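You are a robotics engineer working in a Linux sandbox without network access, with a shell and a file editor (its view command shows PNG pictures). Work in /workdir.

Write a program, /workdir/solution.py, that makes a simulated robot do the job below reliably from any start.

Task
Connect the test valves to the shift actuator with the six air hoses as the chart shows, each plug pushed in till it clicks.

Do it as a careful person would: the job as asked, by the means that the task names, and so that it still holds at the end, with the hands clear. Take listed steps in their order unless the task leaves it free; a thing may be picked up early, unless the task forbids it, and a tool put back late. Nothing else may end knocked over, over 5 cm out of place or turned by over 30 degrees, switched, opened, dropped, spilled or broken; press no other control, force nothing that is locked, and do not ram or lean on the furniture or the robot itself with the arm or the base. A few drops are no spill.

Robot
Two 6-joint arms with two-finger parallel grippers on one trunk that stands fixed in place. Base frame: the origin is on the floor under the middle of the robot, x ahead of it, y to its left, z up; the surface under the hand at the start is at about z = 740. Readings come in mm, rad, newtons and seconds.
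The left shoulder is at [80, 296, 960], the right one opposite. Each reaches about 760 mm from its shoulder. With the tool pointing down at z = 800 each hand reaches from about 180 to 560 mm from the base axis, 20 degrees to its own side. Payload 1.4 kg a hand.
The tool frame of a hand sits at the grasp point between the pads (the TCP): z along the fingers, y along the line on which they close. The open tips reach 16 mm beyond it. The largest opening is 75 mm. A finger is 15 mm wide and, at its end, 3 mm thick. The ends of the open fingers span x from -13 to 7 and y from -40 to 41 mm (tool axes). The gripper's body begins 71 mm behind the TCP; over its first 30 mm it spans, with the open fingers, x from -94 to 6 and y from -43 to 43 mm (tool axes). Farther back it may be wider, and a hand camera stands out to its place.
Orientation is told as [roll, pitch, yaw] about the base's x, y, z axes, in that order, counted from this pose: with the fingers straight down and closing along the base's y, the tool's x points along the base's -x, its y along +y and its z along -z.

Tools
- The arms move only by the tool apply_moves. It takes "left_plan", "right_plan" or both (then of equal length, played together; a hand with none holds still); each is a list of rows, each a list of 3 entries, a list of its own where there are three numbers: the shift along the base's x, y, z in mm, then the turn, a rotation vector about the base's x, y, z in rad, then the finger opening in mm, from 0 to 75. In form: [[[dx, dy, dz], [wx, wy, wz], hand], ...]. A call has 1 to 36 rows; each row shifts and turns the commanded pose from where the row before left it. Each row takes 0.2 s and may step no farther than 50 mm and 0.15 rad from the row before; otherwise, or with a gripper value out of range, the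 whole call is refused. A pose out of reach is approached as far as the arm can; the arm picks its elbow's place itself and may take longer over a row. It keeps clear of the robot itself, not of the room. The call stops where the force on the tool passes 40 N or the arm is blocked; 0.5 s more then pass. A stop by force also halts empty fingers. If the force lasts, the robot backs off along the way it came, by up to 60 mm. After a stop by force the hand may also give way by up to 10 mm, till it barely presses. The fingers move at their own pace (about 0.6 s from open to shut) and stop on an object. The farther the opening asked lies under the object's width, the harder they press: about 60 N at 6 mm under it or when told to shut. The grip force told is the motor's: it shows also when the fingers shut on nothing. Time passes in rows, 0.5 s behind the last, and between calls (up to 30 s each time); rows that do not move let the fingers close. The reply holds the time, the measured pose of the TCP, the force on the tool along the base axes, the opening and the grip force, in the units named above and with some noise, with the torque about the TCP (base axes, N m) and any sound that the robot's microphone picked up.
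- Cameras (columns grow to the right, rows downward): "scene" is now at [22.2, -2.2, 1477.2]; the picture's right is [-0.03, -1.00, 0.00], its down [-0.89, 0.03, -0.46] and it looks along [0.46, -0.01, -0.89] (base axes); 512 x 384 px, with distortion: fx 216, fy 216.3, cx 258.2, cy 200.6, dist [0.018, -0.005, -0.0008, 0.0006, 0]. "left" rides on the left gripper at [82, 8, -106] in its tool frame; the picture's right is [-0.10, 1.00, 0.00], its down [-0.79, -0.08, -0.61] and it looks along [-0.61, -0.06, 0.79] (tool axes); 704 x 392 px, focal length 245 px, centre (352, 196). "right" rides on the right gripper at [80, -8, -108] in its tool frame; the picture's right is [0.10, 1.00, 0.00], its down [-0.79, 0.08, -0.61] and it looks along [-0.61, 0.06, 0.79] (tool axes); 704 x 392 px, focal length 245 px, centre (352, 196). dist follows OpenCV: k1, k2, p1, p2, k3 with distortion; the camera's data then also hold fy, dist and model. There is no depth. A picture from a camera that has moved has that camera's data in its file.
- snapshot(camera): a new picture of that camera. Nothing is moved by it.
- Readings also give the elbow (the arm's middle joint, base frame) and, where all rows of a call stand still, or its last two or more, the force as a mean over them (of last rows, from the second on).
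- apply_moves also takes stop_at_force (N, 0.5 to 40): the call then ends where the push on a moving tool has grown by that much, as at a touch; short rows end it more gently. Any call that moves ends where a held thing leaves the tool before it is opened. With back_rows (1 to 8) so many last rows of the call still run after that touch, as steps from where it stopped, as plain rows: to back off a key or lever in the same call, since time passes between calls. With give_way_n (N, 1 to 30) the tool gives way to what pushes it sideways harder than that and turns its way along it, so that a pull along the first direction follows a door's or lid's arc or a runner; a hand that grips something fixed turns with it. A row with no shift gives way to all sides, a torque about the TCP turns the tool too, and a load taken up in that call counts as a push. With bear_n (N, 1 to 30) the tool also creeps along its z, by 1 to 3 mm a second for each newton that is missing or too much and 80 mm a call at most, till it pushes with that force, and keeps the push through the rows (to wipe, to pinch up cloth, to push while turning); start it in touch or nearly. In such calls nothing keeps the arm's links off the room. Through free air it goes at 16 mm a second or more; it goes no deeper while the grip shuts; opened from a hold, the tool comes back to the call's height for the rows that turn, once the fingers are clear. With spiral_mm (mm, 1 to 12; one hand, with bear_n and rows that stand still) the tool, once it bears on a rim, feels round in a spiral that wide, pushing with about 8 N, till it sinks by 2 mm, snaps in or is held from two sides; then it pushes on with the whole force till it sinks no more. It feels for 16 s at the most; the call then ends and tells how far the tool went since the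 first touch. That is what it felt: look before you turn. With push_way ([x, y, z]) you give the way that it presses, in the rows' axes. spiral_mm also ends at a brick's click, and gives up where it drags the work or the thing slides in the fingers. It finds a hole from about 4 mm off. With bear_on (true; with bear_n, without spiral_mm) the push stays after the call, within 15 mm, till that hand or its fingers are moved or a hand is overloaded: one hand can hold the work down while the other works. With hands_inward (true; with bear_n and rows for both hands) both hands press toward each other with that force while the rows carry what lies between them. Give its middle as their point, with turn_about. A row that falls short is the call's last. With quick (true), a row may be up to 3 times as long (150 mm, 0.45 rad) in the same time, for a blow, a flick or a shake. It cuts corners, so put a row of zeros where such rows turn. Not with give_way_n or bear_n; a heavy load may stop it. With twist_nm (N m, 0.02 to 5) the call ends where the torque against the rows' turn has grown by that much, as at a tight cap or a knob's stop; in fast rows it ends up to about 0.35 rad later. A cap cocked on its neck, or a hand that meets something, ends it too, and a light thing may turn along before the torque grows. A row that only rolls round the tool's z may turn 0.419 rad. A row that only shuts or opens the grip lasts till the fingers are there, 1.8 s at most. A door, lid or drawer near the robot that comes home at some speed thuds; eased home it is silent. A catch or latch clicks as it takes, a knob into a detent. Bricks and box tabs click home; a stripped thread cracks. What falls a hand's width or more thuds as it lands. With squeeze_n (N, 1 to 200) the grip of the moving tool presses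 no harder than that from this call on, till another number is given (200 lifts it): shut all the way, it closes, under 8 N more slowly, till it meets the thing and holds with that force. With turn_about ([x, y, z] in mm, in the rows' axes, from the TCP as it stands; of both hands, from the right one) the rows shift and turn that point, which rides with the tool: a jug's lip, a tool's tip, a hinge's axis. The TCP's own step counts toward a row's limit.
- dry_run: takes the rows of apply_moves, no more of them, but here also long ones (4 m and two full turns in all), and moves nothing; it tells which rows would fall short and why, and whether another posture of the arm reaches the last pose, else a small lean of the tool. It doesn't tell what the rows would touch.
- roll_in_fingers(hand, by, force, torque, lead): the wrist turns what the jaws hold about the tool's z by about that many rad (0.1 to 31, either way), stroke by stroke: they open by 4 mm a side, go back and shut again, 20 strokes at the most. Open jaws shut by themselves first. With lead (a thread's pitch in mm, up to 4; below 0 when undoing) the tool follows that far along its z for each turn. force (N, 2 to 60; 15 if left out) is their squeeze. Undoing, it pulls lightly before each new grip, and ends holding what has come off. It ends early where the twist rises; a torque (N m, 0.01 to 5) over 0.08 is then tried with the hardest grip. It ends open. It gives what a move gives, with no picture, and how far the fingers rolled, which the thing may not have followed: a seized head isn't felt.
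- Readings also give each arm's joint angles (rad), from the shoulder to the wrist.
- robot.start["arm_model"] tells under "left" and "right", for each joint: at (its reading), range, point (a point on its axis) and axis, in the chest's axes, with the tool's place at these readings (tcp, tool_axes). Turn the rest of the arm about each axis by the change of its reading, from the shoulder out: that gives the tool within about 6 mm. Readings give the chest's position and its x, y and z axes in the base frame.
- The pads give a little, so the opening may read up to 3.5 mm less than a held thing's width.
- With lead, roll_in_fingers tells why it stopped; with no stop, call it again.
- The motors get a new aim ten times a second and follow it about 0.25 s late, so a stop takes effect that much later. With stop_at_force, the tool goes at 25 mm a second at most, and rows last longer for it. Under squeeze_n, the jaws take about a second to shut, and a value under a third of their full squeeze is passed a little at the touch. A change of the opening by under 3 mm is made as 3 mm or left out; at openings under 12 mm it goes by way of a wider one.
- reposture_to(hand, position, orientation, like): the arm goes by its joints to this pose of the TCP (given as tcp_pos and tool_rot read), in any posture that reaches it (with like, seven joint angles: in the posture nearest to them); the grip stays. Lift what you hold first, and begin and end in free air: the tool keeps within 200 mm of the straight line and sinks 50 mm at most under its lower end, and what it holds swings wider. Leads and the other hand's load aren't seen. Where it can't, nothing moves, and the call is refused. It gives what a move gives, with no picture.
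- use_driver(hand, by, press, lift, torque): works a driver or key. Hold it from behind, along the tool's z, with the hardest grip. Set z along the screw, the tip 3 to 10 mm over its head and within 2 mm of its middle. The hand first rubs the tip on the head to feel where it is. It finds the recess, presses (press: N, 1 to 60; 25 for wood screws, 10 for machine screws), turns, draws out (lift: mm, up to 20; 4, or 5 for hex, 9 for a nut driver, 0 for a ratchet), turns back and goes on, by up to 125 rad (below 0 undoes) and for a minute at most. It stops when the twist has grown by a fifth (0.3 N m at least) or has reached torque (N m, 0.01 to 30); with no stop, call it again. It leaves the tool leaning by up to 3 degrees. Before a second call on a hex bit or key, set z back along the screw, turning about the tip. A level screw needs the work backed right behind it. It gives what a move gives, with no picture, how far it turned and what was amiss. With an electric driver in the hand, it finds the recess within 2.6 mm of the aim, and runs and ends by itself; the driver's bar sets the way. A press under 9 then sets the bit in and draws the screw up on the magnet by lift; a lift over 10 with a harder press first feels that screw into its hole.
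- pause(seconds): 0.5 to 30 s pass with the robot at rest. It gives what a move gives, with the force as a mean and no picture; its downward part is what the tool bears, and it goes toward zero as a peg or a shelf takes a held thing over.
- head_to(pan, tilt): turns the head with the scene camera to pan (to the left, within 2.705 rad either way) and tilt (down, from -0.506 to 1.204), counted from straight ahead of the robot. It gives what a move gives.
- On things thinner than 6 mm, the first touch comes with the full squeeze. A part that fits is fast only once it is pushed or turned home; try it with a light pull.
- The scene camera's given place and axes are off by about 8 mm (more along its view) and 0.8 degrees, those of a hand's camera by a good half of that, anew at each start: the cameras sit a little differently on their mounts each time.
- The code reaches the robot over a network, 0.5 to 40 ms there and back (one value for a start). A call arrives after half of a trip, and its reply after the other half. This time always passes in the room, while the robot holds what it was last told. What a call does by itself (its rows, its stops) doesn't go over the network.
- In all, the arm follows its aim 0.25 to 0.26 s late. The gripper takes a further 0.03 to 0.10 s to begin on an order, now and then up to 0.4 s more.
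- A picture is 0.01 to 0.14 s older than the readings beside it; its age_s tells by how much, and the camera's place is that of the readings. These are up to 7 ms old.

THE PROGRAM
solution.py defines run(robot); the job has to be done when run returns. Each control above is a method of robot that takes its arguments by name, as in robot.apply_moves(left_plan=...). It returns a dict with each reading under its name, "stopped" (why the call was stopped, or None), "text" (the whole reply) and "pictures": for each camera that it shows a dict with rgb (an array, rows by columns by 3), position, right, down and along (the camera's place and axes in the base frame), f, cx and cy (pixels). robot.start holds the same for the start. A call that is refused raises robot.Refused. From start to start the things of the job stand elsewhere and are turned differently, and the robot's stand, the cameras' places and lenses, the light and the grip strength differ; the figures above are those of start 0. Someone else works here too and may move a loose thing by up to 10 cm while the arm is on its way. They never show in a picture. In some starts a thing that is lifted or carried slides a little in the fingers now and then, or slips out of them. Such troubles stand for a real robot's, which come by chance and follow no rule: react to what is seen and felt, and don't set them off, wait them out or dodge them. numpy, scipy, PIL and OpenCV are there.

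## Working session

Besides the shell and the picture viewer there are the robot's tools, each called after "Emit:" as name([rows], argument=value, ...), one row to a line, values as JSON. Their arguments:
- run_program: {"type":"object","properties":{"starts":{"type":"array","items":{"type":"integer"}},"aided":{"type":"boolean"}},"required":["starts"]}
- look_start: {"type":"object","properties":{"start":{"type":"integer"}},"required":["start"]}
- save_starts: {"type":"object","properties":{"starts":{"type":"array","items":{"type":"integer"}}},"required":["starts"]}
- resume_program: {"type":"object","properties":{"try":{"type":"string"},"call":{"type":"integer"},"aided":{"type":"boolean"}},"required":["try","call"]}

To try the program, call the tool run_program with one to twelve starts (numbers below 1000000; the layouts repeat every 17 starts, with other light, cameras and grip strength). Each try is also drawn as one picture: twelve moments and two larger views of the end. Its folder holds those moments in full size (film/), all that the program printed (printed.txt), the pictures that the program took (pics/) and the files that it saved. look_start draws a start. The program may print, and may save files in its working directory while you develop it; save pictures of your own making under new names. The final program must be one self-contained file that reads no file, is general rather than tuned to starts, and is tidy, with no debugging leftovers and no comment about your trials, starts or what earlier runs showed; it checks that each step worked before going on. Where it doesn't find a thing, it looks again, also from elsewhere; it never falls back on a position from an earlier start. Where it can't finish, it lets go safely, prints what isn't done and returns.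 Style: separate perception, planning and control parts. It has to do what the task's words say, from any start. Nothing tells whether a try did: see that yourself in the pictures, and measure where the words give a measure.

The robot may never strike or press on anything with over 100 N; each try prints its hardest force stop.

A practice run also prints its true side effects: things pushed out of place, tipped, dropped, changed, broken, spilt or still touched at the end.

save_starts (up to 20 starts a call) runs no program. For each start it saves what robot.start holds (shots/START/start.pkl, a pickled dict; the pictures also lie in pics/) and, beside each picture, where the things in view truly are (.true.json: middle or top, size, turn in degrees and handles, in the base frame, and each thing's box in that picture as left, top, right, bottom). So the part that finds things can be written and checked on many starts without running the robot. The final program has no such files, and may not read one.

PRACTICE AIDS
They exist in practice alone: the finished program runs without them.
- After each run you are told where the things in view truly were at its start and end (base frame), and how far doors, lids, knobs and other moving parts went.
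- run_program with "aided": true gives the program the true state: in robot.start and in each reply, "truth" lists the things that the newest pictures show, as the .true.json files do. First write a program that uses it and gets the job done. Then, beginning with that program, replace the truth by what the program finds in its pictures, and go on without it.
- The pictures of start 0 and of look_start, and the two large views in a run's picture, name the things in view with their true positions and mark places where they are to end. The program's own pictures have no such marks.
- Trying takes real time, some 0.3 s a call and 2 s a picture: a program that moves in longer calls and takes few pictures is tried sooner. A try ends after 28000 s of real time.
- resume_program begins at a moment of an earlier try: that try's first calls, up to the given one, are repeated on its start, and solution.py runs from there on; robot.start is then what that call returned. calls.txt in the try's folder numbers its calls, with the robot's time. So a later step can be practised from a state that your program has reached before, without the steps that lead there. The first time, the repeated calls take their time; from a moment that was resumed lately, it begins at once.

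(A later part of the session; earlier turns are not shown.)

```bash
cd /workdir && cat src/d_plan.py src/e_arm.py
```

```text
# ======================================================================================
# Planning
# ======================================================================================

HOSE_LENGTH = 410.0
PUSHING_PITCH = 0.55


def ramp(value, low, high):
    return min(max((value - low) / (high - low), 0.0), 1.0)


class Grasp(NamedTuple):
    """How the fingers take a plug: raised by `pitch`, and turned from its axis by `skew`, which closing takes out."""
    pitch: float
    skew: float = 0.0
    backward: bool = False

    def tool(self, plug, back=0.0):
        """The tool pose on the plug, or `back` mm before it."""
        grip = tool_at((-2 - 12 * np.tan(self.pitch), 0, 12), self.pitch) @ pose(point=(0, 0, -back))
        return plug @ pose(turn([0, 0, self.skew + np.pi * self.backward])) @ grip


PUSHING_GRASPS = [Grasp(PUSHING_PITCH, skew) for skew in (0, 0.25, -0.25)]
CARRYING_GRASPS = [Grasp(PUSHING_PITCH), Grasp(0.3), Grasp(0.0), Grasp(0.0, backward=True)]
CARRYING_GRASPS += [Grasp(pitch, skew) for skew in (0.25, -0.25, 0.5, -0.5) for pitch in (0.3, 0.0)]


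def landings(clutter):
    """Offsets in a plug's frame at which shut fingers can come down past the hoses round it, the best first;
    none where open fingers have room."""
    x, y = PLUG_AROUND[..., 0], PLUG_AROUND[..., 1]

    def blocked(along, across, half_width):
        return clutter[(np.abs(x - along - 2) < 14) & (np.abs(y - across) < half_width)].mean()

    if blocked(0, 0, 19) < 0.02:
        return []
    offsets = [(along, across) for along in (0, 12, -12, 22, -22, 33, -33) for across in (0, 11, -11)]
    return sorted(offsets, key=lambda at: 300 * blocked(*at, 7) + 100 * blocked(at[0], 0, 8) + abs(at[0]) + abs(at[1]))


class Place(NamedTuple):
    """Where a plug is, seen from above. A hose is a pair of places."""
    x: float
    y: float
    heading: float = 0.0
    seated: bool = False


class Move(NamedTuple):
    hose: int
    end: int
    place: Place


# Places for laying a plug aside: close before the faces, inside the bows of fitted hoses, or behind these bows.
SPARE_PLACES = [Place(-58, y) for y in range(-410, 411, 20)] + [Place(-175, y) for y in range(-360, 361, 60)]


@cache
def course(hose):
    """Points on the table along which a hose lies: a bow between its plugs that takes up its length."""
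    share = np.linspace(0, 1, 48)[:, None]
    weights = np.hstack([(1 - share) ** 3, 3 * share * (1 - share) ** 2, 3 * share ** 2 * (1 - share), share ** 3])
    tails = -np.array([(np.cos(end.heading), np.sin(end.heading)) for end in hose])
    roots = np.array([end[:2] for end in hose]) + 19 * tails
    inward = (roots[::-1] - roots) * 0.25 * ramp(math.dist(*roots), 100, 300)
    bows = np.array([weights @ [roots[0], *(roots + inward + bulge * tails), roots[1]] for bulge in range(20, 300, 14)])
    return bows[np.abs(np.linalg.norm(np.diff(bows, axis=1), axis=2).sum(1) - HOSE_LENGTH).argmin()]


@cache
def covering(hose, place):
    """From 0 to 1, how likely the hose comes down on a plug at this place."""
    return ramp(np.linalg.norm(course(hose) - place[:2], axis=1).min(), 40, 15)


@cache
def crowding(hose, place):
    """From 0 to 1, how much a hose's plugs, and its ends that stand off their sockets, hinder fingers at this place."""
    gaps = [math.dist(end[:2], place[:2]) for end in hose]
    gaps += [np.linalg.norm(part - place[:2], axis=1).min()
             for end, part in zip(hose, (course(hose)[:7], course(hose)[-7:])) if end.seated]
    return ramp(min(gaps), 38, 18)


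@cache
def crossing(one, other):
    return np.linalg.norm(course(one)[::2, None] - course(other)[::2], axis=-1).min() < 14


def loose_ends(hose):
    return sum(not end.seated for end in hose)


def passes_mate(start, place, mate):
    return (start.y - mate.y) * (place.y - mate.y) < 0


class Layout(NamedTuple):
    """All hoses, and for each covered plug (hose, end, the hose on it, how likely that is)."""
    hoses: tuple
    covers: frozenset

    def settled(self, move):
        """The move's place, with the heading at which the springy hose leaves a plug lying there."""
        if move.place.seated:
            return move.place
        offset = move.place.y - self.hoses[move.hose][1 - move.end].y
        return move.place._replace(heading=math.copysign(0.3 * round(3 * ramp(abs(offset), 70, 330)), offset))

    def _hindrance(self, number, end, place):
        """How hard it is to get the fingers round one end of a hose at this place."""
        crowded = [crowding(hose, place) for other, hose in enumerate(self.hoses) if other != number]
        return max(*crowded, ramp(math.dist(place[:2], self.hoses[number][1 - end][:2]), 45, 25))

    def after(self, move):
        """The trouble that a move makes, and the layout that follows."""
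        number, end, place = move.hose, move.end, self.settled(move)
        before = self.hoses[number]
        start, mate = before[end], before[1 - end]
        span, side = math.dist(place[:2], mate[:2]), math.copysign(1, mate.y - place.y)
        trouble = 3 * self._hindrance(number, end, start)
        trouble += 3 * sum(cover[3] for cover in self.covers if cover[:2] == (number, end))
        if not place.seated:
            trouble += 1 + 3 * self._hindrance(number, end, place) + 10 * ramp(span, 330, 380)
            trouble += 10 * ramp(math.dist(start[:2], place[:2]), 45, 25)
            trouble += ramp(place.x, -60, -170) * (0.3 + 3 * ramp(abs(place.y - mate.y), 220, 100))
        if passes_mate(start, place, mate):
            trouble += 0.4 if mate.seated else 3
        if not mate.seated:
            trouble += ramp(span, 120, 400) + ramp(span, 60, 30)
            if span > 370:
                mate = Place(-100, place.y + 355 * side, 1.3 * side)
            elif span > 220:
                mate = mate._replace(heading=0.8 * side)
        hose = (place, mate) if end == 0 else (mate, place)
        travel = ramp(math.dist(start[:2], place[:2]), 50, 250)
        covers = {cover for cover in self.covers if cover[2] != number and cover[:2] != (number, end)}
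        for other, ends in enumerate(self.hoses):
            if other != number and loose_ends(ends):
                trouble += 0.15 * loose_ends(ends) ** 2 * (travel * crossing(before, ends) + crossing(hose, ends))
                covers.update((other, index, number, covering(hose, plug))
                              for index, plug in enumerate(ends) if not plug.seated and covering(hose, plug))
        return trouble, Layout(self.hoses[:number] + (hose,) + self.hoses[number + 1:], frozenset(covers))


@dataclass
class Step:
    """One plug is taken up and brought to `target`: into a socket, or else to a better place on the table."""
    sighting: Sighting
    hand: str
    grasp: Grasp
    target: np.ndarray
    socket: float | None
    over_mate: bool
    misses: int


class Planner:
    """Finds an order in which no fitted hose comes to cover a loose plug, with few plugs laid aside first."""

    ROUNDS = 500

    def __init__(self, chart, arms):
        self.chart, self.arms = chart, arms
        self.misses, self.failures, self.plan = Counter(), Counter(), []
        self.chance = random.Random(0)

    @cache
    def _takes(self, hand, grasp, place):
        return all(self.arms[hand].reaches(grasp.tool(lying_at(place, place.heading), back)) for back in (0, 55))

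    @cache
    def _roll(self, hand, socket):
        """How far this hand has to lean over to push a plug into the socket, or None if it can't."""
        rolls = (-SIDE[hand] * roll for roll in (0.0, 0.15, 0.3))
        return next((roll for roll in rolls
                     if self.arms[hand].reaches(Grasp(PUSHING_PITCH).tool(seated_at(socket, roll)), 0.95)), None)

    @cache
    def _grasp(self, hand, start, place):
        """How awkward a move is for this hand, and the grasp for it."""
        across = 0.002 * max(0, -SIDE[hand] * start.y, -SIDE[hand] * place.y)
        if not place.seated:
            for grasp in CARRYING_GRASPS:
                if self._takes(hand, grasp, start) and self._takes(hand, grasp._replace(skew=0.0), place):
                    return across + abs(grasp.skew), grasp
        elif self._roll(hand, place.y) is not None:
            for grasp in PUSHING_GRASPS:
                if self._takes(hand, grasp, start):
                    return across + 2 * abs(grasp.skew) + 1.5 * abs(self._roll(hand, place.y)), grasp
        return 20.0, None

    def _hand(self, start, place):
        """How awkward a move is for the better hand, and that hand."""
        return min((self._grasp(hand, start, place)[0] + 0.6 * place.seated * self.failures[hand, place.y], hand)
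                   for hand in HANDS)

    def _cost(self, layout, plan, limit, known):
        """The trouble that a whole plan makes; counting ends once it passes `limit`."""
        cost = 0.8 * ramp(self.misses[plan[0].hose], 0, 2)
        for move in plan:
            if (layout, move) not in known:
                start = layout.hoses[move.hose][move.end]
                trouble, result = layout.after(move)
                known[layout, move] = np.inf if start.seated else trouble + self._hand(start, layout.settled(move))[0], result
            trouble, layout = known[layout, move]
            cost += trouble
            if cost > limit:
                break
        return cost

    def _varied(self, plan):
        """The plan with one move put elsewhere, a plug laid aside more, less or differently, or two ends swapped."""
        plan, choose, kind = list(plan), self.chance.choice, self.chance.random()
        index = choose(range(len(plan)))
        move = plan[index]
        if kind < 0.35:
            plan.insert(choose(range(len(plan))), plan.pop(index))
        elif kind < 0.45:
            own = [other for other in plan if other.hose == move.hose]
            plan = [other for other in plan if other.hose != move.hose]
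            if kind < 0.4 and len({other.end for other in own}) == 2:
                own = [other._replace(end=1 - other.end) for other in own if other.place.seated]
                self.chance.shuffle(own)
            index = choose((index, choose(range(len(plan) + 1))))
            plan[index:index] = own
        elif move.place.seated:
            plan.insert(choose(range(index + 1)), move._replace(place=choose(SPARE_PLACES)))
        else:
            plan[index:index + 1] = [move._replace(place=choose(SPARE_PLACES))] * (kind < 0.8)
        return plan

    def _improved(self, layout, plan):
        """The cheapest plan that is met with while this one is varied, at first freely, then more and more strictly."""
        known = {}
        best = cost, plan = self._cost(layout, plan, np.inf, known), plan
        for slack in np.geomspace(0.6, 0.05, self.ROUNDS * len(plan)):
            trial, limit = self._varied(plan), cost + slack * self.chance.expovariate(1)
            if (trial_cost := self._cost(layout, trial, limit, known)) < limit:
                cost, plan = trial_cost, trial
                best = min(best, (cost, plan))
        return best

    def _survey(self, loose, seated):
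        """The layout, the sighting for each loose (hose, end), and the moves that bring these straight to sockets."""
        hoses, sightings, moves = [], {}, []
        for number, (colour, sockets) in enumerate(self.chart.items()):
            own = sorted((sighting for sighting in loose if sighting.colour == colour), key=lambda s: -s.plug[1, 3])
            free = [y for y in sockets if y not in seated]
            if len(own) == 1:
                free.sort(key=lambda y: abs(y - own[0].plug[1, 3]))
            places = {y: Place(SEATED_X, y, 0, True) for y in sockets}
            for y, sighting in zip(free, own):
                moves.append(Move(number, sockets.index(y), places[y]))
                sightings[moves[-1][:2]] = sighting
                places[y] = Place(*sighting.plug[:2, 3].round().tolist(), round(heading_of(sighting.plug), 2))
            places.update({y: Place(-250, places[sum(sockets) - y].y + math.copysign(80, y)) for y in free[len(own):]})
            hoses.append(tuple(places.values()))
        covers = frozenset((*end, list(self.chart).index(sighting.cover), 1.0)
                           for end, sighting in sightings.items() if sighting.cover)
        return Layout(tuple(hoses), covers), sightings, moves

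    def _finishing(self, sighting):
        """The step that pushes home a plug which stands in its socket."""
        place, self.move = Place(SEATED_X, sighting.socket, 0, True), None
        hand = min((hand for hand in HANDS if self._roll(hand, place.y) is not None), key=lambda hand: -SIDE[hand] * place.y)
        return Step(sighting, hand, Grasp(PUSHING_PITCH), seated_at(place.y, self._roll(hand, place.y)), place.y, False, 0)

    def next_step(self, loose, seated):
        """The first step of the best plan for these plugs that are not home yet, or None if there is none."""
        for sighting in loose:
            if sighting.socket is not None:
                return self._finishing(sighting)
        layout, sightings, direct = self._survey(loose, seated)
        if not direct:
            return None
        direct.sort(key=lambda move: abs(move.place.y - layout.hoses[move.hose][move.end].y))
        kept = [move if move[:2] in sightings else move._replace(end=1 - move.end) for move in self.plan]
        fits = {move.place for move in kept if move.place.seated} == {move.place for move in direct}
        cost, self.plan = self._improved(layout, kept if fits else direct)
        note("plan", float(cost), " ".join(f"{list(self.chart)[n][0].upper()}{'lr'[e]}{'' if p.seated else '~' if p.x > -100 else '_'}{p.y:.0f}" for n, e, p in self.plan))  #dev
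        for move in self.plan:
            hose, place = layout.hoses[move.hose], layout.settled(move)
            hand = self._hand(hose[move.end], place)[1]
            grasp = self._grasp(hand, hose[move.end], place)[1]
            if grasp:
                self.move = move
                target = seated_at(place.y, self._roll(hand, place.y)) if place.seated else lying_at(place, place.heading)
                return Step(sightings[move[:2]], hand, grasp, target, place.y if place.seated else None,
                            passes_mate(hose[move.end], place, hose[1 - move.end]), self.misses[move.hose])
        return None

    def record(self, step, worked):
        hose = list(self.chart).index(step.sighting.colour)
        if worked:
            self.plan = [move for move in self.plan if move is not self.move and not (move.place.seated and move.place.y == step.socket)]
            self.misses[hose] = 0
        else:
            self.misses[hose] += 1
            self.failures[step.hand, step.socket] += 1

# ======================================================================================
# Control
# ======================================================================================

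class Linkage:
    """Forward and inverse kinematics of one arm."""

    JOINTS = [0, 1, 3, 4, 5, 6]

    def __init__(self, model, chest):
        self.rest, self.limits, points, axes = (np.array(model[key], float)[self.JOINTS]
                                                for key in ("at", "range", "point", "axis"))
        self.points = carry(chest, points)
        self.axes = np.array([chest[:3, :3] @ unit(axis) for axis in axes])
        self.tool = chest @ pose(Rotation.from_matrix(np.array(model["tool_axes"]).T).as_matrix(), model["tcp"])

    def _links(self, joints):
        links = [np.eye(4)]
        for point, axis, angle in zip(self.points, self.axes, joints - self.rest):
            rotation = turn(axis * angle)
            links.append(links[-1] @ pose(rotation, point - rotation @ point))
        return links

    def forward(self, joints):
        return self._links(joints)[-1] @ self.tool

    def jacobian(self, joints):
        links = self._links(joints)
        axes = np.array([link[:3, :3] @ axis for link, axis in zip(links, self.axes)])
        points = np.array([carry(link, point) for link, point in zip(links, self.points)])
        return np.vstack([np.cross(axes, (links[-1] @ self.tool)[:3, 3] - points).T, axes.T])

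    def solve(self, tool, start):
        """The joints near `start` that give this tool pose, or None."""
        joints, weights = np.array(start, float), np.repeat([0.004, 1.0], 3)
        for _ in range(40):
            error = step_between(self.forward(joints), tool) * weights
            if np.abs(error).max() < 2e-5:
                return joints
            slopes = self.jacobian(joints) * weights[:, None]
            change = np.linalg.solve(slopes.T @ slopes + 1e-5 * np.eye(6), slopes.T @ error)
            joints += change / max(1.0, np.abs(change).max() / 0.35)
        return None

    def room(self, joints):
        """How far the joints are from the nearest end of their ranges."""
        return np.min([joints - self.limits[:, 0], self.limits[:, 1] - joints])

    def within(self, joints):
        return np.clip(joints, self.limits[:, 0] + 0.06, self.limits[:, 1] - 0.06)


class Calibration:
    """Learns from fixes on the socket faces where a hand's camera truly is at given joint readings."""

    SPREAD = np.r_[[0.035] * 6, 15, 15, 3, 0.03, [1.0] * 3, [0.008] * 3]
    SCATTER = np.diag(np.repeat([0.8, 0.003], 3) ** 2)

    def __init__(self, linkage, rig, mount):
        self.linkage, self.rough_rig, self.rough_mount = linkage, rig, mount
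        self.views, self.rest = [], np.zeros(6)
        self._use(np.zeros(16))

    def _use(self, values):
        self.values, self.offsets = values, values[:6]
        self.base = inverse(nudged(self.rough_rig, np.r_[values[6:9], 0, 0, values[9]]))
        self.mount = nudged(self.rough_mount, values[10:])

    def _modelled(self, joints):
        return self.base @ self.linkage.forward(joints + self.offsets)

    def tool(self, joints):
        return nudged(self._modelled(joints), self.rest)

    def joints_for(self, tool, near):
        joints = self.linkage.solve(inverse(self.base) @ nudged(tool, -self.rest), near + self.offsets)
        return None if joints is None else joints - self.offsets

    def learn(self, joints, fix):
        """Refits the model, with this fix in the place of older ones from nearly the same posture."""
        scatter = np.linalg.inv(fix.information + np.diag(np.repeat([30.0, 0.2], 3) ** -2)) + self.SCATTER
        self.views = [view for view in self.views if np.abs(view[0] - joints).max() > 0.15][-15:]
        self.views.append((joints, fix.camera, np.linalg.cholesky(np.linalg.inv(scatter)).T))

        def misfit(values):
            self._use(values)
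            return np.concatenate([weight @ step_between(self._modelled(at) @ self.mount, camera)
                                   for at, camera, weight in self.views])

        self._use(robust_fit(misfit, self.values, self.SPREAD, 3.0, np.zeros(16), 4)[0])

    def follow(self, joints, fix):
        """Takes up what the model leaves over at this posture."""
        self.rest = step_between(self._modelled(joints), fix.camera @ inverse(self.mount))


class Halted(Exception):
    """A move was stopped before its end or could not be planned."""


class Arm:
    """One arm with its gripper and camera. Tool poses are true ones, in the rig's frame once that is known."""

    STIFFNESS = np.array([80, 80, 80, 10, 10, 10]) * 1e3
    FRICTION = np.array([7, 21, 14, 16, 10.5, 8.5]) * 1e-3

    def __init__(self, robot, hand, tracker):
        start = robot.start
        self.robot, self.hand, self.tracker = robot, hand, tracker
        self.linkage = Linkage(start["arm_model"][hand], pose(np.array(start["chest axes"]).T, start["chest position"]))
        self.refer_to(np.eye(4))
        self.aim = self._read(start)
        self.opening, self.leaning, self.clicks, self.fix = 75.0, np.zeros(6), 0, None

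    def refer_to(self, rig):
        self.calibration = Calibration(self.linkage, rig, nominal_mount(self.hand))

    @property
    def tool(self):
        return self.calibration.tool(self.joints)

    def _read(self, reply):
        axes = Rotation.from_euler("xyz", reply[self.hand + "_tool_rot"]).as_matrix() @ TOOL_DOWN
        reading = pose(axes, reply[self.hand + "_tcp_pos"])
        joints = np.array(reply[self.hand + "_joint angles"])[Linkage.JOINTS]
        exact = self.linkage.solve(reading, joints)
        self.joints = joints if exact is None else exact
        self.width = reply[self.hand + "_gripper_width"]
        self.force = np.array(reply[self.hand + "_ft_force"])
        return reading

    def _send(self, aims):
        """Leads the commanded pose through these poses, one row each."""
        rows = []
        for aim in aims:
            step = step_between(self.aim, aim)
            count = int(max(np.linalg.norm(step[:3]) / 49, np.linalg.norm(step[3:]) / 0.148)) + 1
            rows += [[(step[:3] / count).tolist(), (step[3:] / count).tolist(), float(self.opening)]] * count
            self.aim = aim
        for first in range(0, len(rows), 36):
            try:
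                reply = self.robot.apply_moves(**{self.hand + "_plan": rows[first:first + 36]})
            except self.robot.Refused as refusal:
                raise Halted(str(refusal)) from refusal
            reading = self._read(reply)
            self.clicks += "snap" in reply["text"]
            LOG.append(("go", self.hand, self.aim, self.joints, reply))  #dev
            if reply["stopped"]:
                self.aim, self.leaning = reading, np.zeros(6)
                raise Halted(reply["stopped"])

    def reaches(self, tool, bend=0.6):
        """Whether the arm gets to this pose with room in its joints, its elbow bent this much,
        and the hand and its camera clear of the robot's body."""
        point, camera = carry(inverse(self.calibration.base) @ tool, [(0, 0, 0), self.calibration.mount[:3, 3]])
        if point[0] < 240 or camera[0] < 200 and camera[2] < 877:
            return False
        joints = self.calibration.joints_for(tool, self.linkage.rest)
        return joints is not None and self.linkage.room(joints) > 0.08 and joints[2] > bend

    def _joints_for(self, tool):
        joints = self.calibration.joints_for(tool, self.joints)
        if joints is None:
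            raise Halted("a pose is out of reach")
        return self.linkage.within(joints)

    def _aim_at(self, joints, before):
        """The joint aims that bring the joints from `before` to these readings against their friction."""
        self.leaning = np.clip(self.leaning + (joints - before) / 0.0015, -1, 1)
        return joints + self.leaning * self.FRICTION

    def _travel(self, way, free):
        """Leads the joints through these readings. After a free move, the commanded pose is reckoned anew
        from where they came to rest, which takes up any load."""
        way = np.array([self.joints, *way])
        aims = [self._aim_at(joints, before) for before, joints in zip(way, way[1:])]
        self._send([self.linkage.forward(aim) for aim in aims + aims[-1:]])
        if free:
            lag = aims[-1] - self.joints
            steady = (self.leaning * np.diff(way[-6:], axis=0) > 0).all(0)
            LOG.append(("land", self.hand, way[-1], self.joints, way[0], steady, self.leaning, lag))  #dev
            lag = np.clip(lag + 0.6 * steady * (self.leaning * self.FRICTION - lag), -1.2 * self.FRICTION, 1.2 * self.FRICTION)
            self.leaning = np.clip(lag / self.FRICTION, -1, 1)
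            self.aim = self.linkage.forward(self.joints + lag)

    def move(self, *tools, pace=40.0, free=True):
        """Goes straight from pose to pose, `pace` mm a row, easing out. `free` tells that nothing is to be touched."""
        way, start = [self.joints], self.tool
        for tool in tools:
            step = step_between(start, tool)
            length = max(np.linalg.norm(step[:3]), 300 * np.linalg.norm(step[3:]), 0.1)
            left, stride = [0.0], 1.5 if tool is tools[-1] else pace
            while left[0] + stride < length:
                left, stride = [left[0] + stride, *left], min(2.4 * stride, pace)
            for distance in left:
                joints = self.calibration.joints_for(nudged(start, (1 - distance / length) * step), way[-1])
                if joints is not None:
                    way.append(self.linkage.within(joints))
            start = tool
        if joints is None:
            raise Halted("a pose is out of reach")
        self._travel(way[1:], free)

    def approach(self, tool, direction):
        """Comes to a pose by a short run-up in which every joint moves, so that its friction is known."""
        goal = self._joints_for(tool)
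        run = goal - self._joints_for(shifted(tool, *(-6 * direction)))
        run = np.copysign(np.maximum(np.abs(run), 0.5 * self.FRICTION), run)
        self._travel([goal - share * run for share in (1, 1, 0.7, 0.45, 0.25, 0.1, 0)], True)
        note("approach", step_between(self.tool, tool)[:3], (goal - self.joints) * 1e3)  #dev

    def press(self, tool, at, forces):
        """Aims so far beyond this pose that the point `at` pushes along x with one force after the other."""
        joints = self._joints_for(tool)
        wrench = np.r_[1, 0, 0, np.cross(at - tool[:3, 3], [1, 0, 0])]
        give = self.linkage.jacobian(joints + self.calibration.offsets).T @ wrench / self.STIFFNESS
        aim = self._aim_at(joints, self.joints)
        self._send([self.linkage.forward(self.linkage.within(aim + force * give)) for force in forces])

    def grip(self, opening):
        self.opening = opening
        self._send([self.aim] * 3)

    def look(self, learn=True, fix=True):
        """Takes a picture, and sets the arm's own pose right by the socket faces where they show."""
        reply = self.robot.snapshot(camera=self.hand)
        picture, calibration = Picture(reply["pictures"][self.hand]), self.calibration
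        expected = self.tool @ calibration.mount
        self.fix = fix = self.tracker.locate(picture, expected, len(calibration.views) >= 3) if fix else None
        if fix:
            if learn:
                calibration.learn(self.joints, fix)
            calibration.follow(self.joints, fix)
        LOG.append(("snap", self.hand, reply, self.joints, expected, fix, self.tool @ calibration.mount, calibration.mount))  #dev
        self.truth = reply.get("truth")  #dev
        note("look", len(LOG), fix and (fix.marks, step_between(expected, fix.camera) * DEG))  #dev
        return PlugSight(picture, self.tool @ calibration.mount)
```

```bash
cd /workdir && cat src/f_hand.py
```

```text
class Hand(Arm):
    """An arm that handles plugs. `held` is the pose of the plug in its fingers, in the tool frame."""

    OPEN = 25.0
    HIGH, NEAR, ASIDE, LOW = LOOKOUTS = (((-210, 270, 265), 0.15), ((-130, 160, 225), 0.05),
                                         ((-170, 450, 245), 0.1), ((-150, 160, 150), 0.45))
    TRIES = ((0, 0), (0, 0.6), (0, -1.0), (1.1, 0.5), (-1.1, 0.5), (0, 1.8))

    def __init__(self, robot, hand, tracker):
        super().__init__(robot, hand, tracker)
        self.colour, self.held, self.gripped = None, None, None

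    @property
    def plug(self):
        return self.tool @ self.held

    def go_to(self, point, pitch, yaw=0.0):
        """Goes to a pose that is given as for the left hand."""
        tool = tool_at(np.multiply(point, (1, SIDE[self.hand], 1)), pitch, yaw * SIDE[self.hand])
        if apart(self.tool, tool) > 25:
            self.move(tool, pace=48)

    def calibrate(self):
        """Looks at the socket faces from several sides to learn where the hand truly is."""
        pictures = []
        for view in (((-115, 190, 190), 0.15), ((-65, 250, 130), 0.6, -0.3), ((-65, 120, 120), 0.6, 0.1),
                     self.LOW, ((-90, 200, 150), 0.4, -0.2)):
            self.go_to(*view)
            pictures.append(self.look().picture)
            if len(self.calibration.views) >= 3:
                break
        mount = find_mount(self.hand, pictures)
        if mount is not None:
            self.calibration.rough_mount = mount
        self.look()
        if len(self.calibration.views) < 2:
            raise Halted("the sockets don't show")

    def _find_again(self, sighting, grasp, misses):
        """The plug as seen from close above it, and the landings among the hoses round it."""
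        above = grasp._replace(pitch=min(grasp.pitch, 0.25)).tool(sighting.plug)
        views = (shifted(above, y=SIDE[self.hand] * aside, z=77) for aside in (0, 40, 80))
        self.move(next(filter(self.reaches, views), grasp.tool(sighting.plug, 55)), pace=48)
        sight = self.look()
        if sighting.socket is None:
            seen = sight.find_lying(sighting.colour, sighting.plug[:3, 3])
        else:
            seen = filter(None, [sight.in_socket(sighting.colour, sighting.socket)])
        nearest = min(seen, key=lambda other: apart(other.plug, sighting.plug), default=None)
        if nearest is None or apart(nearest.plug, sighting.plug) > 25:
            if misses < 2:
                raise Halted("the plug is no longer where it was")
            nearest = sighting
        offsets = landings(sight.clutter(sighting.colour, nearest.plug)) if sighting.socket is None else []
        note("hover", float(nearest.score), "cover", nearest.cover, offsets[:3], step_between(sighting.plug, nearest.plug) * DEG, self.error(sighting.colour, nearest.plug))  #dev
        return nearest, offsets

    def _aim_at_plug(self, sighting, grasp):
        """The plug as seen from right before the fingers, which tells its height beside them best."""
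        if sighting.cover or not grasp.pitch:
            return sighting.plug
        score, plug = self.look(fix=self.fix is not None).close_up(sighting.colour, sighting.plug, (8, 9))
        note("near", float(score), step_between(sighting.plug, plug) * DEG, self.error(sighting.colour, plug), "tool", step_between(grasp.tool(plug, 26), self.tool) * DEG)  #dev
        return shifted(sighting.plug, *step_between(sighting.plug, plug)[:3]) if score > 0.45 else sighting.plug

    def _part_hoses(self, plug, grasp, along, across):
        """Brings the shut fingers down at an offset from the plug, then over its axis, and pushes hoses off by opening."""
        opening, self.opening = self.opening, 0
        landing, over = (plug @ pose(point=(along, y, 0)) for y in (across, 0))
        self.move(grasp.tool(landing, 60), pace=20)
        self.move(grasp.tool(landing, 19), *[grasp.tool(over, 19)] * bool(across), pace=10)
        self.grip(opening)

    def _descend(self, plug, grasp, along):
        """Takes the open fingers down `along` mm ahead of their place on the plug, and slides them there."""
        grip, landing = grasp.tool(plug), plug @ pose(point=(along, 0, 0))
        self.move(grasp.tool(landing, 14), grasp.tool(landing), *[grip] * bool(along), pace=8)
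        if self.tool[2, 3] > grip[2, 3] + 1.5 or apart(self.tool, grip) > 4:
            self.move(grip, free=False)
        note("down", along, step_between(np.eye(4), inverse(grip) @ self.tool) * DEG)  #dev
        if self.tool[2, 3] > grip[2, 3] + 5:
            raise Halted("something is in the fingers' way")

    def pick(self, sighting, grasp, misses):
        """Takes a plug up. After misses the fingers come down at other places in turn."""
        self.opening = self.OPEN + 16 * abs(grasp.skew)
        sighting, offsets = self._find_again(sighting, grasp, misses)
        along = 0
        if offsets:
            along, across = offsets[misses % 4]
            self._part_hoses(sighting.plug, grasp, along, across)
        else:
            self.move(grasp.tool(sighting.plug, 55), grasp.tool(sighting.plug, 26), pace=20)
        plug = self._aim_at_plug(sighting, grasp)
        self._descend(plug, grasp, along)
        self.grip(0)
        note("width", self.width)  #dev
        if not 13 < self.width < 16.5:
            raise Halted("the fingers did not close on the plug alone")
        self.colour = sighting.colour
        self.held = self.gripped = self._centred(inverse(self.tool) @ plug)
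        if along < 0:
            self.move(self._holding(self.plug @ pose(point=(-25, 0, 3))), pace=12, free=False)

    @staticmethod
    def _centred(held):
        """The pose that closed fingers give a plug: midway between them and square to their faces."""
        axis = unit(held[:3, 0] * [1, 0, 1])
        across = np.array([0, np.sign(held[1, 1]), 0])
        return pose(np.array([axis, across, np.cross(axis, across)]).T, held[:3, 3] * [1, 0, 1])

    def _watch(self, trust=1.0, learn=True):
        """Looks how the plug sits in the fingers and returns where its tip is. The less `trust` there is in how
        it was gripped, the sooner a tilt or a slide along its axis is believed."""
        sight, expected = self.look(learn), self.tool @ self.gripped
        score, plug = sight.close_up(self.colour, expected, (6, 16), free=True)
        slide, _, _, _, tilt, _ = step_between(np.eye(4), inverse(expected) @ plug)
        adopt = score > 0.5 and max(abs(slide) / 6, abs(tilt) / 0.1) > trust
        if adopt:
            self.gripped = self._centred(inverse(self.tool) @ plug)
        free = np.array([score * 10, slide, tilt * 57.3])  #dev
        score, plug = sight.close_up(self.colour, self.tool @ self.gripped, (6, 12))
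        note("held", float(score), "tip", carry(plug, [31, 0, 0]), "axis", plug[1:3, 0] * 57.3, "grip", (inverse(plug) @ self.tool)[:3, 3], self.error(self.colour, plug), "F", self.force, self.width, self.clicks, "free", free, "ADOPT" * int(adopt))  #dev
        if self.width < 13 or score < 0.4:
            raise Halted("the plug has slipped in the fingers")
        self.held = inverse(self.tool) @ plug
        return carry(plug, [PLUG_TIP, 0, 0])

    def _holding(self, plug):
        """The tool pose that gives the held plug this pose, rolled as the fingers have it."""
        axis = self.held[:3, 0]
        across = unit([0, np.sign(self.held[1, 1]), 0] - axis * axis[1] * np.sign(self.held[1, 1]))
        return plug @ inverse(pose(np.array([axis, across, np.cross(axis, across)]).T, self.held[:3, 3]))

    def _carry(self, end, over_mate=False):
        """Brings the plug to a pose from above. It goes low, so that its hose lifts no other one,
        but high over the other end of its own hose, which else would loop."""
        start, height = self.plug, 170 if over_mate else 66
        step = step_between(start, end)
        way = [nudged(start, share * step) for share in (0, 0.45, 0.9)]
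        for plug, z in zip(way, (height, height, min(height, 110))):
            plug[:3, 3] = min(plug[0, 3], -65), plug[1, 3], z
        self.move(*map(self._holding, [*way, end]), pace=28)

    def lay_down(self, spot, over_mate=False):
        self._carry(shifted(spot, z=12), over_mate)
        self.move(self._holding(shifted(spot, z=2)), pace=8, free=False)
        self.let_go()

    def let_go(self):
        self.grip(self.OPEN + 3)
        self.held = None
        self.move(shifted(self.tool, x=-20 if self.tool[0, 3] > -100 else 0, z=60), pace=25)

    def bring_before(self, seat, over_mate):
        self._carry(shifted(seat, x=-STEM - 16, z=8), over_mate)

    def _enter(self, seat, offset, trust):
        """Leads the tip along the camera's line of sight to the hole, where an error in depth does no harm,
        and pushes lightly. Returns how deep the stem seems to be in."""
        touching = shifted(seat, -STEM, *offset)
        hole = carry(touching, [PLUG_TIP, 0, 0])
        sight = unit(hole - (self._holding(touching) @ self.calibration.mount)[:3, 3])
        for _ in range(3):
            self.approach(self._holding(shifted(touching, *(-4.5 * sight))), sight)
            miss = np.cross(hole - self._watch(trust), sight)
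            if np.linalg.norm(miss) < 1.3 and abs(self.plug[2, 0]) < 0.06:
                break
        self.move(*(self._holding(shifted(touching, *way)) for way in (sight, 1.5 * sight + [3, 0, 0])), pace=2, free=False)
        note("touch", offset, miss, carry(self.plug, [31, 0, 0]))  #dev
        self.press(self._holding(shifted(seat, -3)), hole, (3, 6, 8, 8))
        return self._watch(learn=False)[0]

    def _push_home(self, seat):
        """Pushes firmly and eases off again, with the plug level, then with its tail raised and lowered,
        till it clicks or turns out not to be in the hole."""
        hole = carry(seat, [PLUG_TIP - STEM, 0, 0])
        for tilt in (0.0, 0.04, -0.04):
            tool = self._holding(shifted(seat, -2) @ pose(turn([0, tilt, 0]), (0, 0, tilt * (PLUG_TIP - STEM))))
            with suppress(Halted):
                self.press(tool, hole, (12, 16, 19, 22, 24, 26, 26, 22, 18, 14, 10, 5, 0))
            note("pushed", tilt, self.force, self.clicks)  #dev
            if self.clicks or self._watch(learn=False)[0] < 4.5:
                break

    def _draw_out(self, seat):
        self.press(self._holding(shifted(seat, -STEM - 6)), carry(seat, [PLUG_TIP - STEM, 0, 0]), (0, -3, -6, -6, -3, 0))
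        self.move(self._holding(shifted(seat, -STEM - 10)), pace=4)

    def plug_in(self, seat):
        """Brings the held plug home, from before its socket or from part way in, and lets go."""
        depth, rounds = self._watch()[0], 0
        for offset, trust in zip(self.TRIES, (1, 0.8, 0.5, 0.5, 0.5, 0.5)):
            if depth < 2.5:
                depth = self._enter(seat, offset, trust)
            if depth >= 2.5 and not self.clicks:
                self._push_home(seat)
                rounds += 1
                if not self.clicks:
                    self._draw_out(seat)
                    depth = self._watch(trust / 2)[0]
            if self.clicks:
                return self.let_go()
            if rounds == 3:
                break
        self.move(self._holding(shifted(seat, x=-STEM - 10)), pace=4, free=False)
        raise Halted("the plug did not go in")

    def error(self, colour, plug):  #dev
        true = true_plugs(self.truth, colour)  #dev
        return step_between(min(true, key=lambda t: apart(t, plug)), plug) * DEG if true else None  #dev
```

```bash
cd /workdir && cat src/g_job.py; cat dev/base.py dev/devhead.py dev/build.py
```

```text
class Job:
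    """The whole task: look, plan one step, do it, and look again."""

    STEPS = 22
    CHART_VIEWS = (((-65, 120, 290), 1.1, -0.1), ((-40, 20, 310), 1.1), ((-110, 200, 260), 1.15, -0.3))

    def __init__(self, robot):
        self.robot, tracker = robot, FaceTracker()
        self.hands = {hand: Hand(robot, hand, tracker) for hand in HANDS}
        self.chart, self.seated = {}, set()

    def _find_rig(self):
        """Finds the two blocks with the scene camera, if need be with the hands aside and the head turned."""
        rig = find_rig(Picture(self.robot.start["pictures"]["scene"]))
        if rig is None:
            for hand in self.hands.values():
                hand.go_to((300, 450, TABLE_Z + 260), 0)
        for pan in (0.0, 0.4, -0.4):
            if rig is None:
                self.robot.head_to(pan=pan, tilt=1.05)
                rig = find_rig(Picture(self.robot.snapshot(camera="scene")["pictures"]["scene"]))
        if rig is None:
            raise Halted("the valves and the actuator don't show")
        return rig

    def _read_chart(self):
        for view in self.CHART_VIEWS:
            for hand in reversed(self.hands.values()):
                hand.go_to(*view)
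                chart = read_chart(hand.look(fix=False).picture)
                hand.go_to(*Hand.HIGH)
                if chart:
                    return chart
        raise Halted("the chart can't be read")

    def prepare(self):
        rig = self._find_rig()
        for hand in self.hands.values():
            hand.refer_to(rig)
        self.hands["right"].go_to(*Hand.HIGH)
        for hand in self.hands.values():
            hand.calibrate()
            hand.go_to(*Hand.HIGH)
        self.chart = self._read_chart()

    def _sights(self, lookout):
        for hand in self.hands.values():
            hand.go_to(*lookout)
        return [hand.look() for hand in self.hands.values()]

    def _sightings(self, sight):
        """The plugs in one picture that are not known to be home."""
        standing = [sighting for colour, sockets in self.chart.items() for socket in set(sockets) - self.seated
                    if (sighting := sight.in_socket(colour, socket))]
        eye = sight.camera[:3, 3]
        seats = [plug[:3, 3] for plug in (*map(seated_at, self.seated), *(sighting.plug for sighting in standing))]
        shadows = [lying_at(eye + (seat - eye) * (eye[2] - PLUG_RADIUS) / (eye[2] - seat[2]), 0) for seat in seats]
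        return standing + [sighting for colour, sockets in self.chart.items() if set(sockets) - self.seated
                           for sighting in sight.find_lying(colour)
                           if all(apart(sighting.plug, shadow) > 15 for shadow in shadows)]

    def _loose_plugs(self):
        """The plugs that are not home yet, looked for from one place after the other till all are found."""
        sightings = []
        for lookout in Hand.LOOKOUTS:
            sightings = distinct(sightings + [s for sight in self._sights(lookout) for s in self._sightings(sight)])
            loose = [sighting for colour, sockets in self.chart.items()
                     for sighting in [s for s in sightings if s.colour == colour][:len(set(sockets) - self.seated)]]
            note("loose", Hand.LOOKOUTS.index(lookout), [(s.colour, s.plug[:2, 3].round().astype(int).tolist(), round(heading_of(s.plug) * 57.3), round(float(s.score), 2), s.cover or s.socket) for s in sightings])  #dev
            if sum(sighting.score > 0.4 for sighting in loose) + len(self.seated) == 2 * len(self.chart):
                break
        return loose

    def _seen_home(self):
        """The sockets in which the right plug is seen to sit flush."""
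        home = set()
        for lookout in (Hand.LOW, Hand.NEAR, Hand.HIGH):
            for sight in self._sights(lookout):
                seen = [sight.in_socket(colour, socket) for colour, sockets in self.chart.items() for socket in sockets]
                note("home", [s and (int(s.socket), round(float(s.score), 2), int(s.plug[0, 3] - SEATED_X)) for s in seen])  #dev
                home |= {sighting.socket for sighting in filter(None, seen) if sighting.plug[0, 3] > SEATED_X - 3}
            if len(home) == 2 * len(self.chart):
                break
        return home

    def _make_room(self, step):
        """Takes the idle hand out of the way where the working one comes over to its side."""
        idle = self.hands[next(hand for hand in HANDS if hand != step.hand)]
        nearest = max(SIDE[idle.hand] * place[1, 3] for place in (step.sighting.plug, step.target))
        if abs(idle.tool[1, 3]) - nearest < 270:
            idle.go_to(*Hand.ASIDE)

    def _do(self, step):
        hand = self.hands[step.hand]
        self._make_room(step)
        hand.pick(step.sighting, step.grasp, step.misses)
        if step.socket is None:
            return hand.lay_down(step.target, step.over_mate)
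        if step.sighting.socket is None:
            hand.bring_before(step.target, step.over_mate)
        hand.plug_in(step.target)

    def _recover(self, step):
        """Lays a plug that is still held back on the table, and frees the hand."""
        hand, (x, y) = self.hands[step.hand], step.sighting.plug[:2, 3]
        with suppress(Halted):
            if hand.held is not None and hand.width > 10 and not hand.clicks and hand.plug[0, 3] < -PLUG_TIP:
                return hand.lay_down(lying_at((min(x, -58), y), heading_of(step.sighting.plug)), step.over_mate)
        with suppress(Halted):
            hand.let_go()

    def _try(self, step):
        """Does one step and tells whether it worked."""
        hand = self.hands[step.hand]
        note("STEP", step.hand, step.sighting.colour, step.sighting.plug[:2, 3], step.socket, step.target[:2, 3], tuple(step.grasp))  #dev
        LOG.append(("step", step.hand, step.sighting.colour, step.sighting.plug, step.socket, step.target))  #dev
        hand.clicks, worked = 0, True
        try:
            self._do(step)
        except Halted as trouble:
            note("TROUBLE", trouble)  #dev
            self._recover(step)
            worked = False
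        if step.socket is not None and hand.clicks:
            self.seated.add(step.socket)
            worked = True
        with suppress(Halted):
            hand.go_to(*Hand.HIGH)
        return worked

    def work(self):
        planner = Planner(self.chart, self.hands)
        for _ in range(self.STEPS):
            if len(self.seated) == 2 * len(self.chart):
                self.seated = self._seen_home()
                if len(self.seated) == 2 * len(self.chart):
                    break
            step = planner.next_step(self._loose_plugs(), self.seated)
            if step is None:
                raise Halted("no plug shows that can be reached")
            planner.record(step, self._try(step))
        print(len(self.seated), "seated", dict(+planner.failures))  #dev

    def finish(self):
        """Takes the hands clear and tells what is left to do."""
        for hand in self.hands.values() if self.chart else ():
            with suppress(Halted):
                hand.go_to(*Hand.HIGH)
                hand.look()  #dev
        names = {y: f"valve {number}" for number, y in VALVES.items()} | {y: name for name, y in PORTS.items()}
        left_over = [name for y, name in names.items() if y not in self.seated]
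        print("Not connected: " + ", ".join(left_over) if left_over else "All six hoses are connected.")


def run(robot):
    job = Job(robot)
    try:
        job.prepare()
        job.work()
    except Halted as trouble:
        print("Stopped:", trouble)
    finally:  #dev
        dump(robot)  #dev
    job.finish()
    dump(robot)  #dev
import pickle,json,time,glob,sys,os
for _f in sorted(glob.glob('/workdir/src/*.py')): exec(open(_f).read())
exec(open('/workdir/dev/devhead.py').read())
RIG0=pose(point=(515,0,740))
def load(f):
    j=json.load(open(f[:-4]+'.json')); j['rgb']=cv2.imread(f)[...,::-1]; return Picture(j)
def draw(pic,px,col=(255,0,255),r=30,s=6,c=None,im=None):
    c=np.round(px.mean(0) if c is None else c).astype(int)
    if im is None: im=cv2.resize(cv2.getRectSubPix(pic.rgb[...,::-1].copy(),(2*r+1,2*r+1),(float(c[0]),float(c[1]))),None,fx=s,fy=s,interpolation=cv2.INTER_CUBIC)
    for p in px: cv2.circle(im,tuple(int(v) for v in np.round((p-c+r+.5)*s-.5)),1,col,-1)
    return im
def tile(ims,cols,out,flip=True):
    ims=[i[::-1,::-1] if flip else i for i in ims]
    while len(ims)%cols: ims.append(ims[0]*0)
    cv2.imwrite(out,np.vstack([np.hstack(ims[i:i+cols]) for i in range(0,len(ims),cols)]))

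def read_log(run):
    st,log=pickle.load(open(f'/workdir/runs/{run}/log.pkl','rb')); return st,log
def pic_of(l):
    p=list(l[2]['pictures'].values())[0]; return Picture(dict(p,rgb=cv2.imdecode(p['rgb'],1)))
import pickle as _pickle, time as _time
np.set_printoptions(suppress=True, linewidth=220, precision=1)
LOG = []
NOTES = []
DEG = np.array([1, 1, 1, 57.3, 57.3, 57.3])
def note(*a):
    t = next((l[4]["time_s"] for l in reversed(LOG) if l[0] == "go"), 0)
    NOTES.append("%6.1f " % t + " ".join("%.2f" % x if isinstance(x, float) else str(x) for x in a))
def dump(robot):
    open("notes.txt", "w").write("\n".join(NOTES) + "\n")
    import dataclasses
    out = []
    for l in LOG:
        l = [dataclasses.asdict(x) if dataclasses.is_dataclass(x) else x for x in l]
        if l[0] == "snap":
            l[2] = dict(l[2], pictures={k: dict(p, rgb=cv2.imencode(".png", np.ascontiguousarray(p["rgb"]))[1]) for k, p in l[2]["pictures"].items()})
        out.append(l)
    _pickle.dump((robot.start, out), open("log.pkl", "wb"))
def extra(text):
    return [l for l in text.split("\n") if not l.startswith(("left", "right", "chest", "head", "time", "stops so"))]
def true_plugs(truth,col): return [pose(turn([0,0,np.radians(t['yaw']+90)])@turn([0,np.radians(90-t['tilt']),0]),np.array(t['centre'])-[515,0,740])@pose(point=(-10,0,0)) for t in truth or () if t['name']==col+' hose plug']
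import sys,glob,re
# build.py final | dev [extra files]
mode=sys.argv[1]; parts=[open(f).read() for f in sorted(glob.glob('/workdir/src/*.py'))]
if mode=='dev': parts.insert(1,open('/workdir/dev/devhead.py').read()); parts+=[open(f).read() for f in sys.argv[2:]]
s=''.join(parts)
if mode=='final': s=''.join(l for l in s.splitlines(True) if not l.rstrip().endswith('#dev'))
open('/workdir/solution.py','w').write(s); compile(s,'solution.py','exec'); print(len(s.splitlines()),'lines')
```

```bash
cd /workdir && cat dev/t52.py dev/mkcyc.py dev/t55.py dev/sum.py dev/steps.py; ls runs | tail -20; ls dev
```

```text
exec(open('/workdir/dev/base.py').read())
STRIDE=4.0
def trace(self, colour, plug):
    bends, heading = np.linspace(-0.45, 0.45, 7), heading_of(plug) + np.pi
    paths, headings, merits = carry(plug, [[[-18, 0, -5]]]), np.array([heading]), np.zeros(1)
    best = 0.0, paths[0]
    own=cv2.GaussianBlur(self.maps[colour],(0,0),0.8)
    for _ in range(int(400 / STRIDE)):
        turned = headings[:, None] + bends
        points = paths[:, -1:] + STRIDE * np.stack([np.cos(turned), np.sin(turned), 0 * turned], -1)
        gains = merits[:, None] + sample(own, self.picture.pixels(points, self.camera), 0.2) - 0.2 - 2.5 * bends ** 2
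        order = np.argsort(-gains.ravel())
        cells = np.c_[points.reshape(-1, 3)[:, :2] / 2.5, turned.ravel() / 0.3][order].round() @ [1e6, 1e3, 1]
        kept = order[np.sort(np.unique(cells, return_index=True)[1])[:300]]
        paths = np.concatenate([paths[kept // len(bends)], points.reshape(-1, 1, 3)[kept]], 1)
        headings, merits = turned.ravel()[kept], gains.ravel()[kept]
        best = max(best, (merits[0], paths[0]), key=lambda found: found[0])
    return best
def above(self,colour,path):
    fine=ndimage.zoom(path,(4,1),order=1)[None]; px=self.picture.pixels(fine,self.camera)
    own=sample(self.maps[colour],px)[0]
    return {o:np.maximum(sample(self.maps[o],px)[0]-own-0.2,0)*(own<0.4) for o in COLOURS if o!=colour},fine[0]
C=pickle.load(open('dev/cyc.pkl','rb'))
sel=eval('lambda run,n:'+sys.argv[1]); ims=[]
S=1.5; X,Y=np.meshgrid(np.arange(30,-330,-S),np.arange(440,-480,-S),indexing='ij'); G=np.stack([X,Y,X*0+3],-1)
BGR=dict(blue=(255,0,0),green=(0,160,0),red=(0,0,255),yellow=(0,255,255),white=(255,255,255),orange=(0,128,255))
for run,n,pair,step in C:
    if not sel(run,n): continue
    sights=[PlugSight(pic_of(l),l[6]) for l in pair]
    im=np.where((Y>0)[...,None],*[sample(s.picture.rgb[...,::-1].copy(),s.picture.pixels(G,s.camera)) for s in sights]).copy()
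    px=lambda p:np.stack([(440-p[...,1])/S,(30-p[...,0])/S],-1); txt=[]
    for col in COLOURS:
        P=[s.plug for s in distinct([x for s in sights for x in s.find_lying(col)]) if s.plug[0,3]<-20][:2]
        if not P: continue
        t=time.time(); m,path,s=max(((*trace(s,col,p),s) for s in sights for p in P),key=lambda f:f[0])
        for q in px(path)[::2]: cv2.circle(im,tuple(q.round().astype(int)),1,(0,0,0),-1)
        ab,fine=above(s,col,path)
        for o,v in ab.items():
            if v.sum()>0.5:
                txt.append(f'{o[0]}/{col[0]} {v.sum():.1f}')
                lab,k=ndimage.label(v>0)
                for i in range(k):
                    if v[lab==i+1].sum()>.3: cv2.circle(im,tuple(px(fine[lab==i+1].mean(0)).round().astype(int)),8,BGR[o],1)
    cv2.putText(im,f'{run[9:]}.{n} '+' '.join(txt),(4,232),0,.5,(0,255,255),1); ims.append(im)
tile(ims,3,'v/m.png',False)
# collects the lookout pairs of all cycles with the step that followed: dev/cyc.pkl
exec(open('/workdir/dev/base.py').read())
out=[]
for d in sorted(sum((glob.glob(f'runs/{p}*') for p in sys.argv[2:]),[])):
    st,log=read_log(os.path.basename(d)); pair=None; n=0
    for a,b in zip(log,log[1:]):
        if a[0]==b[0]=='snap' and a[1]!=b[1] and pair is None: pair=(a,b)
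        if b[0]=='step' and pair:
            out.append((os.path.basename(d),n,pair,b)); pair=None; n+=1
pickle.dump(out,open(sys.argv[1],'wb')); print(len(out))
exec(open('/workdir/dev/base.py').read())
TRUE={'blue': (250.0, -51.0), 'green': (210.0, -131.0), 'red': (170.0, -89.0), 'yellow': (130.0, -211.0),'white': (90.0, -249.0),  'orange': (50.0, -169.0)}
for d,sn in pickle.load(open('dev/charts.pkl','rb')):
    NOTES.clear(); LOG.clear(); c=read_chart(pic_of(sn)); mar=[]
    for l in LOG:
        if l[0]=='column':
            S=l[1]; r,ch=linear_sum_assignment(S,maximize=True); tot=S[r,ch].sum(); alt=[]
            for i in range(6):
                T=S.copy(); T[i,ch[i]]=-9; a,b=linear_sum_assignment(T,maximize=True); alt.append(tot-T[a,b].sum())
            mar.append(round(min(alt),2))
    print(d[5:],None if c is None else c==TRUE,[n.split()[3] for n in NOTES if 'white ' in n[:14]],NOTES[-1].split()[2],mar)
# one line per run: the steps with their outcome
import sys,glob,re
for f in sorted(sum((glob.glob(f'/workdir/runs/{p}*/notes.txt') for p in sys.argv[1:]),[])):
    out=[]
    for blk in open(f).read().split(' STEP ')[1:]:
        L=blk.split('\n'); m=re.match(r'(\w)\w+ (\w)\w+ \[(.*?)\] (\S+) \[(.*?)\]',L[0]); t=sum(' touch ' in l for l in L); p=sum(' pushed ' in l for l in L)
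        tr=[l[15:] for l in L if 'TROUBLE' in l]; sw=[l.split()[2] for l in L if ' down ' in l]
        short=lambda x:next((v for k,v in {'no longer':'gone',"fingers' way":'way','alone':'width','did not go':'noin','reach':'reach','slipped':'slid','left the tool':'lost','blocked':'blocked','force':'force'}.items() if k in x),x[:25])
        out.append(m[1]+m[2].upper()+('~' if m[4]=='None' else '')+'%d'%float(m[5].split()[1])+('' if not sw or sw[0]=='0' else 's')+(f'({t},{p})' if t>1 or p>1 else '')+''.join('!'+short(x) for x in tr))
    print(f.split('/')[-2],' '.join(out))
# top-down views (both hand cameras) at each planning cycle: steps.py RUN [first] [count] [out]
exec(open('/workdir/dev/base.py').read())
run=sys.argv[1]; st,log=read_log(run); ims=[]; a0=int(sys.argv[2]) if len(sys.argv)>2 else 0; n=int(sys.argv[3]) if len(sys.argv)>3 else 18
S=1.9; X,Y=np.meshgrid(np.arange(30,-315,-S),np.arange(475,-550,-S),indexing='ij'); G=np.stack([X,Y,X*0+6],-1)
pair=None; px=lambda P:(int((475-P[1,3])/S),int((30-P[0,3])/S))
def view(pair,l):
    v=[sample(pic_of(k).rgb[...,::-1].copy(),pic_of(k).pixels(G,k[6])) for k in pair]; im=np.where((Y>0)[...,None],*v).copy()
    if l: cv2.circle(im,px(l[3]),15,(255,0,255),1); cv2.drawMarker(im,px(l[5]),(255,0,255),0,9)
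    cv2.putText(im,f'{len(ims)} '+(f'{l[1][0]} {l[2]} {l[4]}' if l else 'end'),(4,175),0,.5,(0,255,255),1); ims.append(im)
for a,b in zip(log,log[1:]):
    if a[0]==b[0]=='snap' and a[1]!=b[1] and pair is None: pair=(a,b)
    if b[0]=='step' and pair: view(pair,b); pair=None
if pair: view(pair,None)
tile(ims[a0:a0+n],3,sys.argv[4] if len(sys.argv)>4 else 'v/m.png',False)
024_start0
025_start0
026_start2
026_start4
026_start5
026_start9
027_start2
028_start5
029_start0
029_start1
029_start10
029_start11
029_start12
029_start2
029_start3
029_start4
029_start6
029_start7
029_start8
029_start9
avg.npy
ba0.py
base.py
build.py
charts.pkl
crop.py
cyc.pkl
devhead.py
exp_push.py
exp_script.py
face0.py
face1.py
face2.py
held.pkl
held.py
held2.pkl
ins.py
kin0.py
kin1.py
kin2.py
mkcyc.py
mkheld.py
mkheld2.py
mkset.py
mont.py
plan_sim.py
pp.py
set.pkl
src_015
src_016
src_024
src_026
src_029
stats.py
steps.py
steps_old.py
strip.py
sum.py
t1.py
t10.py
t11.py
t12.py
t13.py
t14.py
t15.py
t16.py
t17.py
t18.py
t19.py
t2.py
t20.py
t21.py
t22.py
t23.py
t24.py
t25.py
t26.py
t27.py
t28.py
t3.py
t30.py
t31.py
t32.py
t33.py
t34.py
t35.py
t36.py
t4.py
t40.py
t41.py
t42.py
t43.py
t44.py
t45.py
t46.py
t47.py
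t48.py
t49.py
t5.py
t50.py
t51.py
t52.py
t53.py
t54.py
t55.py
t6.py
t7.py
t8.py
t9.py
tips.pkl
tr.py
trouble.py
util.py
v.py
views.pkl
views2.pkl
x1.py
x1b.py
x2b.py
x2s.py
x3.py
x4.py
x5.py
x6.py
x7.py
```

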